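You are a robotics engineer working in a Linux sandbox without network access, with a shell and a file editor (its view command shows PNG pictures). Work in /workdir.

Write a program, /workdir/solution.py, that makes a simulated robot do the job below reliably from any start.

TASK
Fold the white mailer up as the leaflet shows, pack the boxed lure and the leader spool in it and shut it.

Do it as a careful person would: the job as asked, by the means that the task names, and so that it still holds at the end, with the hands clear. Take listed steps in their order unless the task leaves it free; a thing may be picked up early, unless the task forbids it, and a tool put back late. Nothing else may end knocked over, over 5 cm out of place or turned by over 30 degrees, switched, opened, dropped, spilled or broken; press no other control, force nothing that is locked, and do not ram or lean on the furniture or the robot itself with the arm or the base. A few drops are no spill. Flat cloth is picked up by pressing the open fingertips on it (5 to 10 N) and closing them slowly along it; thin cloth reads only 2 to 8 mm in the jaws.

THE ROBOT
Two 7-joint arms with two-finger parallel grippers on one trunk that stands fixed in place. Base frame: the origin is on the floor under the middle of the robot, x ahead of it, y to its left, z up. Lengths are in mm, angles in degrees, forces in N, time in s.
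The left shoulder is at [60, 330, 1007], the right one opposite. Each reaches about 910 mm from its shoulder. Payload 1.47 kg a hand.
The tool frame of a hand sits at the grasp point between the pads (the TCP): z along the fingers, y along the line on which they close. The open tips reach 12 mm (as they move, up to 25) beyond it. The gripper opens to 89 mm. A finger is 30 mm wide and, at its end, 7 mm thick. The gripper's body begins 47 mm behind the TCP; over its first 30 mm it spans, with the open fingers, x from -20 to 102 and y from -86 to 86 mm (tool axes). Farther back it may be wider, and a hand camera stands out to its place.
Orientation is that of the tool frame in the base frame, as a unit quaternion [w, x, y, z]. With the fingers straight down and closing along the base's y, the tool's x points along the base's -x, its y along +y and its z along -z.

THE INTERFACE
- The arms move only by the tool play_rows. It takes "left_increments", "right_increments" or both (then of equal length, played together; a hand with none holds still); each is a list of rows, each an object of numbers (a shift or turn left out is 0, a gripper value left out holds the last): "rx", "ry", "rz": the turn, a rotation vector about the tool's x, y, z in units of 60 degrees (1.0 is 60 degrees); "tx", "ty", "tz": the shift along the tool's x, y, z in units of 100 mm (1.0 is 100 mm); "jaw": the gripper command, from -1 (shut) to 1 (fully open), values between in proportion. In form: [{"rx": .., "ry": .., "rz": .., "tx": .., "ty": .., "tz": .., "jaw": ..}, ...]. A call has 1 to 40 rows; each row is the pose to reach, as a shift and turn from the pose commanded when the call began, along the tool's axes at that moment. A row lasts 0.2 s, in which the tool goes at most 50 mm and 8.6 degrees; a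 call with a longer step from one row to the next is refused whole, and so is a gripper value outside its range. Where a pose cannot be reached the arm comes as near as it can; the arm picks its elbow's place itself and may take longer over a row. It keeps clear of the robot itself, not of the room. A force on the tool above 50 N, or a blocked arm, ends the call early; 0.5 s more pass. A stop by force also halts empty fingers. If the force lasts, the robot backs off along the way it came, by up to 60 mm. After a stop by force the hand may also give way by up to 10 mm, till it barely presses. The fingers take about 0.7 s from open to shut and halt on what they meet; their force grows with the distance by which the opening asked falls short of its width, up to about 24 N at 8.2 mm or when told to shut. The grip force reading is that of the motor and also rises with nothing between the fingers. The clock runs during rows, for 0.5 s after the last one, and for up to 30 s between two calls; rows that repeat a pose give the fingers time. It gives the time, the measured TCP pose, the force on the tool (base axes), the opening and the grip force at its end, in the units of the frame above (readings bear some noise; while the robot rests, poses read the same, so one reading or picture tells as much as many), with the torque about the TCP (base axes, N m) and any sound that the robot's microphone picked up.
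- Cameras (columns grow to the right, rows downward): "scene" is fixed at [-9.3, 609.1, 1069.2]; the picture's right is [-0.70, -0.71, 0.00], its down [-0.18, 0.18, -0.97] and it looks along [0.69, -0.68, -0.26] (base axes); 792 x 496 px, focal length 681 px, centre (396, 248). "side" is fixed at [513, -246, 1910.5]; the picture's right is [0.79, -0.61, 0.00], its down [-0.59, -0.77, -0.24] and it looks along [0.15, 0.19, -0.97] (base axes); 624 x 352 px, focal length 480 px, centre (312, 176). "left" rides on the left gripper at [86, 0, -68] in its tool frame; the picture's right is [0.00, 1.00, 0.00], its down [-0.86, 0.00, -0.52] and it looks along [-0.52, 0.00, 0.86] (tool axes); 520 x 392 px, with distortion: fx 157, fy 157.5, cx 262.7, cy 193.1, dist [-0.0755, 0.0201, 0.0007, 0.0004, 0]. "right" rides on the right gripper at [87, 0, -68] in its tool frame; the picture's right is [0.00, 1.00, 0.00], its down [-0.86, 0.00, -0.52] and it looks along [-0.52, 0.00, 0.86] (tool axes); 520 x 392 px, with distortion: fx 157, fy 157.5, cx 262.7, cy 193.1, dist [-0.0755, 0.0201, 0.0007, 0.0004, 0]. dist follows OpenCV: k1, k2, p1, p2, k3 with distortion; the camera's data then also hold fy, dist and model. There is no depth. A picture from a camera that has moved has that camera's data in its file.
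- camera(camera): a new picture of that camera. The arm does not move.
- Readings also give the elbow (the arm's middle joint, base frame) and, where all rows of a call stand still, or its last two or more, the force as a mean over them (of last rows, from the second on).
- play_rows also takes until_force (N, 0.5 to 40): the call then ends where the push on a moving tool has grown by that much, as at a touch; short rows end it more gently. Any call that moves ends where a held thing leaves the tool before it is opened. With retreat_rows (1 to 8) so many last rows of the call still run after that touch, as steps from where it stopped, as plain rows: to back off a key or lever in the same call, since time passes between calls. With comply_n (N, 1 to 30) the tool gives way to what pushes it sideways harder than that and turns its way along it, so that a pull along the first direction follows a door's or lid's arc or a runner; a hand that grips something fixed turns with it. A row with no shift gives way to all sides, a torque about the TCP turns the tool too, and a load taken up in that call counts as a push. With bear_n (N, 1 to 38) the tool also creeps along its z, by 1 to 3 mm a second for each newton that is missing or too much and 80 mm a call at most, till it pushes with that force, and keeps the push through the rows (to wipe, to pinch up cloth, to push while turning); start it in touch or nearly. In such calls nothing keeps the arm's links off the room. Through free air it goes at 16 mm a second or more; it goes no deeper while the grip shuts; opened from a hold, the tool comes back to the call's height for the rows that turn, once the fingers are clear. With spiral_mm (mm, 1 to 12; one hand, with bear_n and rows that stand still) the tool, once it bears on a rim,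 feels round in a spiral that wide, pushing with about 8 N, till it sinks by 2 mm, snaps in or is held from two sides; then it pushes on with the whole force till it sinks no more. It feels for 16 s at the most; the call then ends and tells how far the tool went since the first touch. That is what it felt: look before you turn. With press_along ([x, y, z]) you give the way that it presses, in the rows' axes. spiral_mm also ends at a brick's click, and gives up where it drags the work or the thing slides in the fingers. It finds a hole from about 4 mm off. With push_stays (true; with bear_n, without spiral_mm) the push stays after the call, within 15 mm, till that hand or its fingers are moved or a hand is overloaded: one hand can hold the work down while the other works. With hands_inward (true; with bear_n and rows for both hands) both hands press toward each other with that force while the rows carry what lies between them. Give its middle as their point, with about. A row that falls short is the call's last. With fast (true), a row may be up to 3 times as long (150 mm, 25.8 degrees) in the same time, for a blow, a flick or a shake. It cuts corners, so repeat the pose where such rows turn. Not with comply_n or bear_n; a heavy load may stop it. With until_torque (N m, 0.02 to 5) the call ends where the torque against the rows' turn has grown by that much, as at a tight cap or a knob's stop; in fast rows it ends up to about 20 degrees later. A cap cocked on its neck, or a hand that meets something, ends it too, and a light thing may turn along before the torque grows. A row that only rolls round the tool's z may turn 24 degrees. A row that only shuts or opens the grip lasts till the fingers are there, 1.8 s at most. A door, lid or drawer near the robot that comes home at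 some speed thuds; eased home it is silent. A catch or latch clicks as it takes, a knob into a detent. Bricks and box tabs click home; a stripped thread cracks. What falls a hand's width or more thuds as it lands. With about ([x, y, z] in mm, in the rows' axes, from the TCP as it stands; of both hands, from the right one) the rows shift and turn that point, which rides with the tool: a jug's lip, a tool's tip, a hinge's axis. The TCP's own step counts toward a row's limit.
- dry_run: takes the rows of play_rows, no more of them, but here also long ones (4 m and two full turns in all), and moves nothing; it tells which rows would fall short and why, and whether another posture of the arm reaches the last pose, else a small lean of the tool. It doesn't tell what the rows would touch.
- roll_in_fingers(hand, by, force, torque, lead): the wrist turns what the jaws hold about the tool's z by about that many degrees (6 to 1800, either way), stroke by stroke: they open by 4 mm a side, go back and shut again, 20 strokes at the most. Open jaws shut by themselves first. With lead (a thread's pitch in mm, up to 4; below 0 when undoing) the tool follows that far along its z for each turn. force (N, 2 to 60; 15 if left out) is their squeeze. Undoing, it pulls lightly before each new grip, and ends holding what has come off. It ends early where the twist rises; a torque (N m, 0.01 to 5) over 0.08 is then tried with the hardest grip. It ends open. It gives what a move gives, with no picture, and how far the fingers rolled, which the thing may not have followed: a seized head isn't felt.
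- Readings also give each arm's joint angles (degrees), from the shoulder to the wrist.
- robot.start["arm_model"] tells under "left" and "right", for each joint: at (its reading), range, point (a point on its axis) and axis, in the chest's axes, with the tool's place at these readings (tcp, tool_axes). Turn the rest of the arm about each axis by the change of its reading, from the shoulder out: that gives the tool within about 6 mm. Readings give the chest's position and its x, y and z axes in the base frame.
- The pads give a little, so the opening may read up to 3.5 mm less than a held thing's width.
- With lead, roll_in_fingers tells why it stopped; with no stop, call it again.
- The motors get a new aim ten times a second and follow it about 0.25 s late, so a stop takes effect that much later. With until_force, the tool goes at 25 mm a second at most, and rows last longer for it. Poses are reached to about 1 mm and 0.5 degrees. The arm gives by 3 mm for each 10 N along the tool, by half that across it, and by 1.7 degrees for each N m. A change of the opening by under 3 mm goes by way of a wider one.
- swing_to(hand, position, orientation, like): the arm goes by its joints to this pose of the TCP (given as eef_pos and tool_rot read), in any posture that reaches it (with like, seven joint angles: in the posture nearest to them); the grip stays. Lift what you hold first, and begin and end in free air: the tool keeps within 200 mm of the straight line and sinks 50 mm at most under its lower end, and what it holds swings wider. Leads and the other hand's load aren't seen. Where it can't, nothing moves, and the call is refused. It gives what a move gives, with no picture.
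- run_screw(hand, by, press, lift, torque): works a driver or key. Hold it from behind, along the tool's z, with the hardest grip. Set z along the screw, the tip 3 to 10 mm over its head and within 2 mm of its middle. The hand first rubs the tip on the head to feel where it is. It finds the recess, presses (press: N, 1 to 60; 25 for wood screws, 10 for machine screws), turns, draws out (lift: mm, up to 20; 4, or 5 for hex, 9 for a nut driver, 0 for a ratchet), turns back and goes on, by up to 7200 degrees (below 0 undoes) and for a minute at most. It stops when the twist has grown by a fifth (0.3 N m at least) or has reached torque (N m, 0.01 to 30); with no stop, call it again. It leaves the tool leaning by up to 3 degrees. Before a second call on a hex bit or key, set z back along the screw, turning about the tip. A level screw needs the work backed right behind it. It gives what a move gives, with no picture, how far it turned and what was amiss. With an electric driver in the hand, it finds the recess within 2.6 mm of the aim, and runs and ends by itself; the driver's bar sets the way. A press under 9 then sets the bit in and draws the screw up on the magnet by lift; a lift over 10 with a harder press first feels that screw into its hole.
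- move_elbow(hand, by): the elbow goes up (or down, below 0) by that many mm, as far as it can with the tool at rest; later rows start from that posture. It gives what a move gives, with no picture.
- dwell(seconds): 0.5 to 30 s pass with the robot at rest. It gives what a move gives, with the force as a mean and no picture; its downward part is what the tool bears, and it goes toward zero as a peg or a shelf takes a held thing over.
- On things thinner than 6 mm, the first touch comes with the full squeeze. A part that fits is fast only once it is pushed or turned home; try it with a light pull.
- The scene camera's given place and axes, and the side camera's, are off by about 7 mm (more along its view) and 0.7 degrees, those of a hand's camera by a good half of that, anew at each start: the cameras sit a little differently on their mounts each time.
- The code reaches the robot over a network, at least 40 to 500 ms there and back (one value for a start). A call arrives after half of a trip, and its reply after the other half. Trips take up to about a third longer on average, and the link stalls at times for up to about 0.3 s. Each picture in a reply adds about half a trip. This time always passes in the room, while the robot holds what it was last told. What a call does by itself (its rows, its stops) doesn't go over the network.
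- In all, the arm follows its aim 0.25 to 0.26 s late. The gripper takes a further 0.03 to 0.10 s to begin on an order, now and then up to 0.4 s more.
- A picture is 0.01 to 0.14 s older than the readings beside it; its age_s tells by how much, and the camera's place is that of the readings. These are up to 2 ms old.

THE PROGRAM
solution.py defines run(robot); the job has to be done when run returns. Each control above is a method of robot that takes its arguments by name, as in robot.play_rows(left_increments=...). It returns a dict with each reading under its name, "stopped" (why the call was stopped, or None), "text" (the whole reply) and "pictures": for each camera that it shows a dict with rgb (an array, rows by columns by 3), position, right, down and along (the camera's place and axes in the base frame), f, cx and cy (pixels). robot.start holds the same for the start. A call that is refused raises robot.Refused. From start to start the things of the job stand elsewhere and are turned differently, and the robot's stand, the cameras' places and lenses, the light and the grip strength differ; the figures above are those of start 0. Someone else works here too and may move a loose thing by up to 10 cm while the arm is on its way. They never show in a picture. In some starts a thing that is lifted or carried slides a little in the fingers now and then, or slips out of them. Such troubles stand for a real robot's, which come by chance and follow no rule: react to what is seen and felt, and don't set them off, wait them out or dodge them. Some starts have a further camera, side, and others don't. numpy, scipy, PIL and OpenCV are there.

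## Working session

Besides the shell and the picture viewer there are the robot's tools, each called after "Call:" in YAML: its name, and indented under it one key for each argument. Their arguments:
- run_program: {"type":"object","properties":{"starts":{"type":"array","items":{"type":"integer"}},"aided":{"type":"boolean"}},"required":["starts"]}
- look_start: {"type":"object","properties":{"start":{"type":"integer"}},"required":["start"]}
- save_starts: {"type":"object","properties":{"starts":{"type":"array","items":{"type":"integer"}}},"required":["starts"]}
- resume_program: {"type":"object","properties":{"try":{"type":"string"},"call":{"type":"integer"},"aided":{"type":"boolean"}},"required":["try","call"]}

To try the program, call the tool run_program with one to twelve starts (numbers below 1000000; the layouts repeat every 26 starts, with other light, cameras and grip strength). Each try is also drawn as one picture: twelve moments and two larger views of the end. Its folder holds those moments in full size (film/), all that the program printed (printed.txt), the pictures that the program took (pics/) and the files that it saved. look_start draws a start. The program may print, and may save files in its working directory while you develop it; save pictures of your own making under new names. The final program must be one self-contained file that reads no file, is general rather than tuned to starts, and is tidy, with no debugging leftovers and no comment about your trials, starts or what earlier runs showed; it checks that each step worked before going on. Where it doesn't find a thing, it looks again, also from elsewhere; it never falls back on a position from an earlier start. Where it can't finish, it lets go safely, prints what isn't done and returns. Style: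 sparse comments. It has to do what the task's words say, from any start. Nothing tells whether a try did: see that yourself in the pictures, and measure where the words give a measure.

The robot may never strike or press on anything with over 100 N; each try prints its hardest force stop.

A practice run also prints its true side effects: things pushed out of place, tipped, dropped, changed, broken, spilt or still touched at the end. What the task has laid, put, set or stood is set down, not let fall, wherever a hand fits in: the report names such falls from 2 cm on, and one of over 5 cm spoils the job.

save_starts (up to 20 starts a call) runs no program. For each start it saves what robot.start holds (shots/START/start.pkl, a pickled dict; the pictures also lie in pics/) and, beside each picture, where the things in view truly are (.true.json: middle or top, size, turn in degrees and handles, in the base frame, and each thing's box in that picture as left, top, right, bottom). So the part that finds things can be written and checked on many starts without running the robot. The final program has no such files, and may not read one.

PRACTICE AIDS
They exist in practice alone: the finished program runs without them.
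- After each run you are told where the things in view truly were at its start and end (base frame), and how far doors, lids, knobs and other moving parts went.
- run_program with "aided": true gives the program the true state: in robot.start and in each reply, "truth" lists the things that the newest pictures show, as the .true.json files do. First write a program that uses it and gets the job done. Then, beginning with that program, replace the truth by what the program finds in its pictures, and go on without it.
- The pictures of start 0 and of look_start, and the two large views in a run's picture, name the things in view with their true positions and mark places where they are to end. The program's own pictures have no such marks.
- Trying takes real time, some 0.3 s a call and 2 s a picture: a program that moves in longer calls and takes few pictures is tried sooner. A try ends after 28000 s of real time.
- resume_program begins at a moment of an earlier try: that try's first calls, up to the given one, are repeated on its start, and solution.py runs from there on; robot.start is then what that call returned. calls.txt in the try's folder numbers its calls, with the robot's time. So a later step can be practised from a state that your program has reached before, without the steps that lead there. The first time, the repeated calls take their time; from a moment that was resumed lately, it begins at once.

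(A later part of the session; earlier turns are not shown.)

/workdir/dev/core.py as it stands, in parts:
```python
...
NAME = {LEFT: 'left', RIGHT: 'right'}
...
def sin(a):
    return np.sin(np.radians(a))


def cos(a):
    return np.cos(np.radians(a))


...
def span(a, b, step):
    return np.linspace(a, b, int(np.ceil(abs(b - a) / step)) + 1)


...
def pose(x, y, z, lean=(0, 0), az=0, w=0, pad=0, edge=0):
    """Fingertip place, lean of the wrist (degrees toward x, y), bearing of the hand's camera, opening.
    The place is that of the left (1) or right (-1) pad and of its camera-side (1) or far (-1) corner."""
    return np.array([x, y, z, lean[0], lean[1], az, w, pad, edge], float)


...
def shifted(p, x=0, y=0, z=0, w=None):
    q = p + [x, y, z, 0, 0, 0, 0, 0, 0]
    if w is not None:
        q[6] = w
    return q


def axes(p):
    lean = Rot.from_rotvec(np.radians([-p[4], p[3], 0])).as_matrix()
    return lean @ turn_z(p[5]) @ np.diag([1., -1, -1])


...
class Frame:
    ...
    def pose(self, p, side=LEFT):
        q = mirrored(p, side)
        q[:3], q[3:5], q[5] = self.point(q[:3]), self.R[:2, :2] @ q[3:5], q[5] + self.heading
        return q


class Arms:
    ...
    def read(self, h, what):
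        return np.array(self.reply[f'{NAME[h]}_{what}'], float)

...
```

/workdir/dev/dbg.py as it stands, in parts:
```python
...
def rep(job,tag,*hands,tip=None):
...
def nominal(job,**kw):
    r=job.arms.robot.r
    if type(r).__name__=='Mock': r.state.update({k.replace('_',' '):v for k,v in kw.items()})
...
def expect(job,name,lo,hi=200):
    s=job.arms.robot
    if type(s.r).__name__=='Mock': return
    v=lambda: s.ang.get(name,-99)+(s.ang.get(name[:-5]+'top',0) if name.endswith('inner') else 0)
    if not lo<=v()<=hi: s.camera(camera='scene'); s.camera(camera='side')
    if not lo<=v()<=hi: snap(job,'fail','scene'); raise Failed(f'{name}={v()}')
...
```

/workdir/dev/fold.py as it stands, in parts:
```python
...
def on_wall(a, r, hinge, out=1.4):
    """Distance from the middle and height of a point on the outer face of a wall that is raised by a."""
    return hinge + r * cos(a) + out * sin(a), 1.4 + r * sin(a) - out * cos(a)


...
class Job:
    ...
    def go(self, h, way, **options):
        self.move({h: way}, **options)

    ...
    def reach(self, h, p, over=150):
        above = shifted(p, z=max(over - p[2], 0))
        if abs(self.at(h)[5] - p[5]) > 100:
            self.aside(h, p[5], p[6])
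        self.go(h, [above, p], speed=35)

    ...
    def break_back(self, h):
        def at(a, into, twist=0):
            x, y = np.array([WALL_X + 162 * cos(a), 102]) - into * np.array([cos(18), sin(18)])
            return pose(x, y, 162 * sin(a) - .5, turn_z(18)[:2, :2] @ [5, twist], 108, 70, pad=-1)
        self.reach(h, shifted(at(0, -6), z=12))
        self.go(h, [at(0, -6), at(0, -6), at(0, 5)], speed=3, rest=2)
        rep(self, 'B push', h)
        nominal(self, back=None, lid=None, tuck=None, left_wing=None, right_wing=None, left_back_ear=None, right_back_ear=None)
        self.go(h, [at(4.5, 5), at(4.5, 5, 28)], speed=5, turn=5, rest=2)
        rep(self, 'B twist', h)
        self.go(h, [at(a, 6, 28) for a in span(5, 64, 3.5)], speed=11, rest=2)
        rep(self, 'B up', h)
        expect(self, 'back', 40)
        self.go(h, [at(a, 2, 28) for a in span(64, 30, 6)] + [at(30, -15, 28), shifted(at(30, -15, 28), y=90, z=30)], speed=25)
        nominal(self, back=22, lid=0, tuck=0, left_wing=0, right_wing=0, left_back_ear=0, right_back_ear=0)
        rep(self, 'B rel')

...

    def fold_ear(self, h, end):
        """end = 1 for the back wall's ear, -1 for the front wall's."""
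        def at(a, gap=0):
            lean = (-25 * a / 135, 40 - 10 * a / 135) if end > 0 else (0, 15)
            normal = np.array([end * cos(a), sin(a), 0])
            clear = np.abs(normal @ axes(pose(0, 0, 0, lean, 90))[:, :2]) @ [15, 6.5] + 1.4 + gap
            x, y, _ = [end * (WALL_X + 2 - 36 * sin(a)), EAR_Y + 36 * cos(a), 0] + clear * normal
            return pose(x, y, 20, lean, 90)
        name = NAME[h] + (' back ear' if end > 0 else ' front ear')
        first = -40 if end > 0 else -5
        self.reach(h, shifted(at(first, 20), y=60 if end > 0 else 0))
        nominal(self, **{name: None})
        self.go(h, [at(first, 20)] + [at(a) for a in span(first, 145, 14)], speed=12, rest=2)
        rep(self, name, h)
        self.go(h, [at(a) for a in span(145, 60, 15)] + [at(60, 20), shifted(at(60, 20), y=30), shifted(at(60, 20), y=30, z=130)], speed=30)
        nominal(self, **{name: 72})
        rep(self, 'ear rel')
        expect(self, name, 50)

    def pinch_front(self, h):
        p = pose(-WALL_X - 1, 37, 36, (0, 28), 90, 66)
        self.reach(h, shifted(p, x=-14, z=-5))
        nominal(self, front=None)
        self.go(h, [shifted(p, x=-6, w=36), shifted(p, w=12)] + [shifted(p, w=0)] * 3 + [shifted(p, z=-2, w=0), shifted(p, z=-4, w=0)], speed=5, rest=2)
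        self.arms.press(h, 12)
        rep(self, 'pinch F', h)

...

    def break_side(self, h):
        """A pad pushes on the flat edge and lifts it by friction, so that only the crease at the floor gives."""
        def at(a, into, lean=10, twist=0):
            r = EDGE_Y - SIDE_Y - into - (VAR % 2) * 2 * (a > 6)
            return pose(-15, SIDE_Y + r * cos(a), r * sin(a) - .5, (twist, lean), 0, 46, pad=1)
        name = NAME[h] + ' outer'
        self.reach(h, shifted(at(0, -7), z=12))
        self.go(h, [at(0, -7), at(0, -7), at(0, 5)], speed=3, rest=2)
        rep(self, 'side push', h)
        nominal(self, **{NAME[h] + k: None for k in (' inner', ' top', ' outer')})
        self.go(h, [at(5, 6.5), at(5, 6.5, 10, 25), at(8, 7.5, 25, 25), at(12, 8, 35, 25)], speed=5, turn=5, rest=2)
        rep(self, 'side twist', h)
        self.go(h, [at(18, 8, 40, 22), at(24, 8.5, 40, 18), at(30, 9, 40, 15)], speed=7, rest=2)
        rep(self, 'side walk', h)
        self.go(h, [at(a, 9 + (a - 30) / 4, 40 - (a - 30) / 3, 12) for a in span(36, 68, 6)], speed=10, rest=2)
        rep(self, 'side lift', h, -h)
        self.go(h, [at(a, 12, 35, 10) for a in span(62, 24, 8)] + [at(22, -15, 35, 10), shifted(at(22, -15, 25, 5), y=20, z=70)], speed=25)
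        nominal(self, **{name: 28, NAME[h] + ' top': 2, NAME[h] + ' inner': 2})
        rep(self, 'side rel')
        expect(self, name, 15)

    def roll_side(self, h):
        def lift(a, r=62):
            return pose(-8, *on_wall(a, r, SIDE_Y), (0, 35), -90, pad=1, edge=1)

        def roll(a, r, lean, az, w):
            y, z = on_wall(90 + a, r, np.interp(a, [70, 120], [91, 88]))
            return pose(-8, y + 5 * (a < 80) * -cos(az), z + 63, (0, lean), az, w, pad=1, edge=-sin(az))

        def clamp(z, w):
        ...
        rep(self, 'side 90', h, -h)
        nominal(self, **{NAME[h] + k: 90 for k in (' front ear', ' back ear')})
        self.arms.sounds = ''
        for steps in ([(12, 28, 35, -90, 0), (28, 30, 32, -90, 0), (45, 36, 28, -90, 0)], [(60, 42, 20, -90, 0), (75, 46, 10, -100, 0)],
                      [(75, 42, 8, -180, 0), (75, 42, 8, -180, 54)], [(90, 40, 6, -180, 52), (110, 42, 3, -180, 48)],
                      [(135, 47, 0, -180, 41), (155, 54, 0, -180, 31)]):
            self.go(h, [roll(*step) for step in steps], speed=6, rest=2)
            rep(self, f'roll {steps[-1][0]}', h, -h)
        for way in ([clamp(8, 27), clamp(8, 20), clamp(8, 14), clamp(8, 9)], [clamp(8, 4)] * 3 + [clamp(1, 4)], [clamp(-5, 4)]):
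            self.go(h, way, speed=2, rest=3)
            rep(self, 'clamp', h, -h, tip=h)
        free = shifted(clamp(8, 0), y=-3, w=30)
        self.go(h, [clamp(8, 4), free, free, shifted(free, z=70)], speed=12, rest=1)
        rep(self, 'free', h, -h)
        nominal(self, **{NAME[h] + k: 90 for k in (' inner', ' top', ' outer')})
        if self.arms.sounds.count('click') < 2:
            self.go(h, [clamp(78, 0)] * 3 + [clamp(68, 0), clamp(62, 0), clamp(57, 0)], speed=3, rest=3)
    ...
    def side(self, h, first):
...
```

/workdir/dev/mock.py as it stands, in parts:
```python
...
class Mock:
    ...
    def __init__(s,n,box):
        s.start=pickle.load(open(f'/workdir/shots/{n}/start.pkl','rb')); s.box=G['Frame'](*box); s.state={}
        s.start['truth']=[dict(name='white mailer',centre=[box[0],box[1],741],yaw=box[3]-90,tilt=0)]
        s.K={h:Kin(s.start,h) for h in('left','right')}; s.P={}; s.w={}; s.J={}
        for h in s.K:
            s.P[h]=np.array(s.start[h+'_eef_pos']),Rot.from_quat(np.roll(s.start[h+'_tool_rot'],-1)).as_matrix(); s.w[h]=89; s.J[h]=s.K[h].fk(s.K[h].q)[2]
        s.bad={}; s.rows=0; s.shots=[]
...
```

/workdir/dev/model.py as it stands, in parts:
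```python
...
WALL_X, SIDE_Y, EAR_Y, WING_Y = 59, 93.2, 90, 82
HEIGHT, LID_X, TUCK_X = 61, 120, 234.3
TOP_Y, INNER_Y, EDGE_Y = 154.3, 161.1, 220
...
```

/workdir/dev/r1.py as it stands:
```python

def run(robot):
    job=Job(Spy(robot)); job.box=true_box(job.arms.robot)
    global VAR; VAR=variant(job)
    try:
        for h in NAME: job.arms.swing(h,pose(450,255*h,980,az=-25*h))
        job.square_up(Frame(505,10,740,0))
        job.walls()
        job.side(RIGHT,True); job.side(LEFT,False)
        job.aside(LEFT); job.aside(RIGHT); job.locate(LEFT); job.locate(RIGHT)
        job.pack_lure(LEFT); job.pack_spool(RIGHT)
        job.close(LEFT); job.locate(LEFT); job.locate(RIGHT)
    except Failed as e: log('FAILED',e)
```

View /workdir/runs/051_start26/film.png

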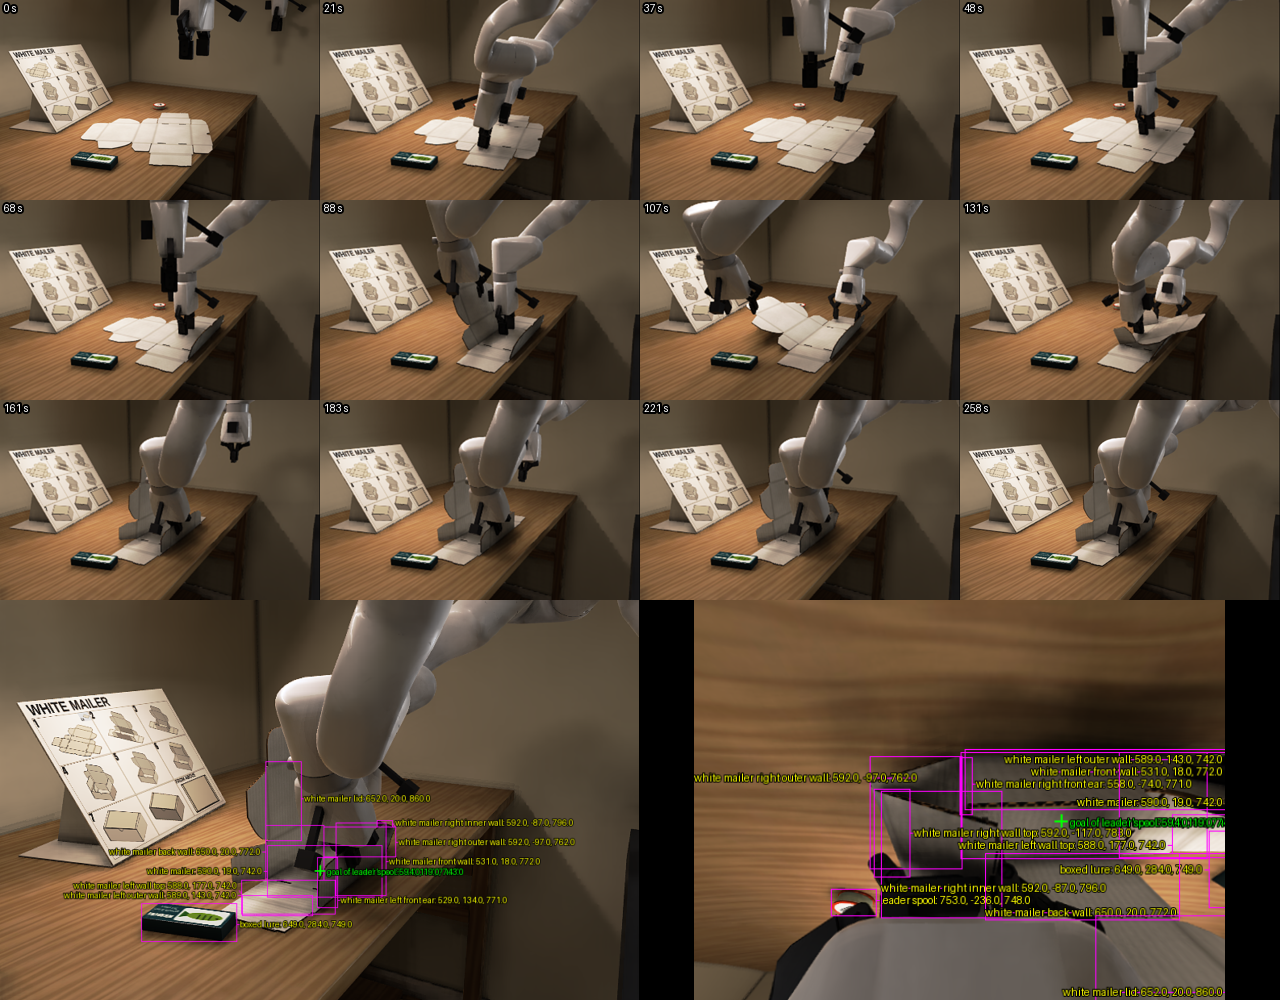

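```bash
cd /workdir/dev; python3 - <<'E'
s=open('fold.py').read()
a=s.index('    def break_side'); b=s.index('    def roll_side')
s=s[:a]+'''    def break_side(self, h):
        """A pad lifts the flat edge by friction till the top crease gives; then the jaws raise the whole side."""
        def walk(a, into, twist=25):
            r = EDGE_Y - SIDE_Y - into
            return pose(-15, SIDE_Y + r * cos(a), r * sin(a) - .5, (twist, 10), 0, 46, pad=1)

        def lift(a, w=0):
            return pose(-15, SIDE_Y + HEIGHT * cos(a) + 9, HEIGHT * sin(a) + 35, (8, 10), 0, w, pad=1)
        name = NAME[h] + ' outer'
        self.reach(h, shifted(walk(0, -7, 0), z=12))
        self.go(h, [walk(0, -7, 0), walk(0, -7, 0), walk(0, 5, 0)], speed=3, rest=2)
        rep(self, 'side push', h)
        nominal(self, **{NAME[h] + k: None for k in (' inner', ' top', ' outer')})
        self.go(h, [walk(5, 6.5, 0), walk(5, 6.5), walk(12, 7.5), walk(20, 8), walk(28, 9.5)], speed=6, turn=5, rest=2)
        rep(self, 'side twist', h)
        self.go(h, [walk(32, 16), walk(36, 27, 18)], speed=7, rest=2)
        rep(self, 'side walk', h)
        self.go(h, [lift(4, 46), lift(4)], speed=8, rest=3)
        rep(self, 'side pinch', h)
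        self.go(h, [lift(a) for a in span(4, 60, 6)], speed=7, rest=2)
        rep(self, 'side lift', h, -h)
        self.go(h, [lift(a) for a in span(60, 28, 8)] + [shifted(lift(28, 30), y=10)] * 2, speed=10)
        self.go(h, [shifted(lift(28, 46), y=25, z=45), shifted(lift(28, 46), y=50, z=65)])
        nominal(self, **{name: 25, NAME[h] + ' top': 25, NAME[h] + ' inner': 5})
        rep(self, 'side rel')
        expect(self, name, 15)

'''+s[b:]
a=s.index('        def lift(a, r=62)'); b=s.index('        for way in ([clamp(8, 27)')
s=s[:a]+'''        def lift(a, r=56):
            return pose(-2, *on_wall(a, r, SIDE_Y), (0, 35), -90, 50, pad=1, edge=1)

        def roll(a, r, lean, az, w):
            y, z = on_wall(90 + a, r, np.interp(a, [70, 120], [91, 88]))
            return pose(np.interp(az, [-180, -90], [-8, -2]), y + 4 * (a < 85) * -cos(az), z + 63, (0, lean), az, w, pad=1, edge=-sin(az))

        def clamp(z, w):
            return pose(-8, SIDE_Y + 1.4 - max(w, 9) / 2, z, (0, 0), -180, w)
        nominal(self, back=90, lid=0)
        self.reach(h, lift(7, 130), 110)
        nominal(self, **{NAME[h] + k: None for k in (' inner', ' top', ' outer')})
        self.go(h, [lift(12, 68)] + [lift(a) for a in span(22, 90, 9)], speed=10, rest=2)
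        rep(self, 'side 90', h, -h)
        nominal(self, **{NAME[h] + k: 90 for k in (' front ear', ' back ear')})
        self.arms.sounds = ''
        for steps in ([(0, 5, 35, -90, 50), (18, 15, 35, -90, 50), (32, 22, 32, -90, 50), (45, 27, 28, -90, 50)],
                      [(58, 32, 20, -90, 52), (70, 36, 10, -100, 54)], [(82, 41, 8, -180, 58)],
                      [(92, 43, 6, -180, 58), (110, 45, 3, -180, 51)], [(135, 48, 0, -180, 42), (155, 54, 0, -180, 31)]):
            self.go(h, [roll(*step) for step in steps], speed=6, rest=2)
            rep(self, f'roll {steps[-1][0]}', h, -h)
'''+s[b:]
s=s.replace("self.reach(h, shifted(at(0, -6), z=12))","self.reach(h, shifted(at(0, -6), z=12), 75)")
a=s.index('    def fold_ear'); b=s.index('    def pinch_front')
s=s[:a]+'''    def fold_ear(self, h, end):
        """end = 1 for the back wall's ear, -1 for the front wall's."""
        def at(a, gap=0):
            lean = (np.interp(a, [20, 135], [0, -25]), np.interp(a, [60, 135], [40, 32])) if end > 0 else (0, 15)
            r = np.interp(a, [30, 110], [43, 37])
            normal = np.array([end * cos(a), sin(a), 0])
            clear = np.abs(normal @ axes(pose(0, 0, 0, lean, 90))[:, :2]) @ [15, 6.5] + 1.4 + gap
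            x, y, _ = [end * (WALL_X + 2 - r * sin(a)), EAR_Y + r * cos(a), 0] + clear * normal
            return pose(x, y, 20, lean, 90)
        name = NAME[h] + (' back ear' if end > 0 else ' front ear')
        first = -40 if end > 0 else -5
        start = shifted(at(first), x=22 * end, y=-6 * (end > 0))
        self.reach(h, shifted(start, y=60 if end > 0 else 0))
        nominal(self, **{name: None})
        self.go(h, [start] + [at(a) for a in span(first, 45, 14)], speed=12, rest=2)
        rep(self, name + ' 45', h)
        self.go(h, [at(a) for a in span(45, 145, 14)], speed=12, rest=2)
        rep(self, name, h)
        self.go(h, [at(a) for a in span(145, 60, 15)] + [at(60, 20), shifted(at(60, 20), y=30), shifted(at(60, 20), y=30, z=130)], speed=30)
        nominal(self, **{name: 72})
        rep(self, 'ear rel')
        expect(self, name, 50)

'''+s[b:]
open('fold.py','w').write(s)
s=open('mock.py').read()
s=s.replace("tilt=0)]","tilt=0),dict(name='boxed lure',centre=[780,260,749],yaw=99),dict(name='leader spool',centre=[652,-338,748],yaw=0)]")
open('mock.py','w').write(s)
E
sed -i 's/^NOISE=1/NOISE=0/' dbg.py; ./mk fold.py pack.py shut.py r1.py; python3 mock.py "(505,10,740,0)" 2>&1 | head -40;  sed -i 's/^NOISE=0/NOISE=1/' dbg.py; ./mk fold.py pack.py shut.py r1.py
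```

```text
F up: l.sing=9 l.cam-table=-23 l.link-table=-16 l.body-table=-2
F flip: l.sing=5 HANDS=29
F rel: l.sing=5 HANDS=29
hold: r.link-table=11
B flip: r.link-table=11 l.stretch=50
B flip: r.link-table=11
B flip: r.link-table=11
B rel: r.link-table=11
pinch F: l.tip-lw=-0 l.link-T=2
right back ear: r.body-rw=-1 r.link-rw=-1
ear rel: r.body-rw=1 r.link-rw=-1
side twist: r.body-rw=1
side walk: r.body-rw=-1
side pinch: r.body-rw=1
side 90: r.tip-rfe=2
roll 82: r.j7=12
clamp: r.link-rbe=2 r.tip-rbe=3
clamp: r.tip-rbe=0 r.link-rbe=-1
clamp: r.tip-rbe=0 r.link-rbe=-1
free: r.tip-rbe=0 r.link-rbe=-1
seat: r.tip-ro=2 r.tip-ri=1
left back ear: l.link-lw=4
ear rel: l.link-lw=4
side twist: l.body-lw=5
side walk: l.body-lw=-0
side 90: l.tip-lfe=2
roll 82: l.j7=10
roll 110: l.j7=11
clamp: l.link-lbe=2 l.tip-lbe=3
clamp: l.tip-lbe=0 l.link-lbe=-1
clamp: l.tip-lbe=0 l.link-lbe=-1
free: l.tip-lbe=0 l.link-lbe=-1
seat: l.tip-lo=2 l.tip-li=1
picked: l.SHORT=-8 l.stretch=16
lure in: l.stretch=-70 l.j4=-67 l.j2=-9 l.cam-lw=-1
gap: l.j2=2 l.j4=-44 l.stretch=-47 l.link-F=3 l.link-L=1 l.tip-F=2
pushed: l.j2=-5 l.j4=-53 l.stretch=-56 l.link-F=2
picked: l.j2=-2 l.j4=-81 l.stretch=-84
T pinch: r.body-ro=3 r.body-rt=3
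T bent: r.body-ro=3 r.body-rt=3
```

```bash
cd /workdir/dev; python3 - <<'E'
s=open('fold.py').read()
s=s.replace("walk(20, 8), walk(28, 9.5)]","walk(20, 8, 22), walk(28, 9.5, 17)]").replace("[walk(32, 16), walk(36, 27, 18)]","[walk(32, 16, 15), walk(36, 27, 12)]")
s=s.replace("np.interp(a, [20, 135], [0, -25])","np.interp(a, [10, 100, 135], [0, -24, -28])")
open('fold.py','w').write(s)
s=open('mock.py').read()
s=s.replace("centre=[780,260,749]","centre=[680,260,749]")
open('mock.py','w').write(s)
E
sed -i 's/^NOISE=1/NOISE=0/' dbg.py; ./mk fold.py pack.py shut.py r1.py; python3 mock.py "(505,10,740,0)" 2>&1 | grep -v -E '^(F|B|clamp|free|seat)' | head -40;  sed -i 's/^NOISE=0/NOISE=1/' dbg.py; ./mk fold.py pack.py shut.py r1.py
```

```text
hold: r.link-table=11
pinch F: l.tip-lw=-0 l.link-T=2
right back ear: r.link-rw=1 r.body-rw=5
ear rel: r.link-rw=1 r.body-rw=5
side twist: r.body-rw=5
side walk: r.body-rw=4
side 90: r.tip-rfe=2
roll 82: r.j7=12
side 90: l.tip-lfe=2
roll 82: l.j7=10
roll 110: l.j7=11
lure in: l.cam-lw=2
gap: l.link-F=3 l.link-L=1 l.tip-F=2
pushed: l.link-F=2
T pinch: r.body-ro=3 r.body-rt=3
T bent: r.body-ro=3 r.body-rt=3
T rel: r.body-ro=3 r.body-rt=3
W [ 42. 118.]: r.body-ro=3 r.body-rt=3
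W [20. 95.]: r.body-ro=3 r.body-rt=3
W [30. 66.]: r.body-ro=3 r.body-rt=3
W [62. 44.]: r.body-ro=3 r.body-rt=3 l.link-L=-0 l.tip-L=-1
W flat: l.link-L=-0 l.tip-L=-1 r.body-ro=3 r.body-rt=3
W rel: l.link-L=-1 l.tip-L=1 r.body-ro=3 r.body-rt=3
steady: r.body-ro=4 r.body-rt=4 l.tip-lo=-1 l.tip-lbe=-1 l.tip-li=-1
W [ 42. 118.]: l.tip-lbe=-1 l.tip-lo=-1 l.tip-li=-1 r.link-T=-1
W [20. 95.]: l.tip-lbe=-1 l.tip-lo=-1 l.tip-li=-1
W [30. 66.]: l.tip-lbe=-1 l.tip-lo=-1 l.tip-li=-1
W [62. 44.]: l.tip-lbe=-1 l.tip-lo=-1 l.tip-li=-1 r.link-L=-0 r.tip-L=-1
W flat: l.tip-lbe=-1 l.tip-lo=-1 l.tip-li=-1 r.link-L=-0 r.tip-L=-1
W rel: l.tip-lbe=-1 l.tip-lo=-1 l.tip-li=-1 r.link-L=-1 r.tip-L=1
tuck (22, 48): l.tip-lbe=-1 l.tip-lo=-1 l.tip-li=-1
tuck (40, 70): l.tip-lbe=-1 l.tip-lo=-1 l.tip-li=-1
tuck (50, 95): l.tip-lbe=-1 l.tip-lo=-1 l.tip-li=-1
tuck (53, 112): l.tip-lbe=-1 l.tip-lo=-1 l.tip-li=-1
across: l.tip-lbe=-1 l.tip-lo=-1 l.tip-li=-1
lid 62: l.tip-lbe=-1 l.tip-lo=-1 l.tip-li=-1
lid 70: l.tip-lbe=-1 l.tip-lo=-1 l.tip-li=-1
tuck rel: l.tip-lbe=-1 l.tip-lo=-1 l.tip-li=-1
lid 93: l.tip-lbe=-1 l.tip-lo=-1 l.tip-li=-1
lid pressed: l.tip-lbe=-1 l.tip-lo=-1 l.tip-li=-1
```

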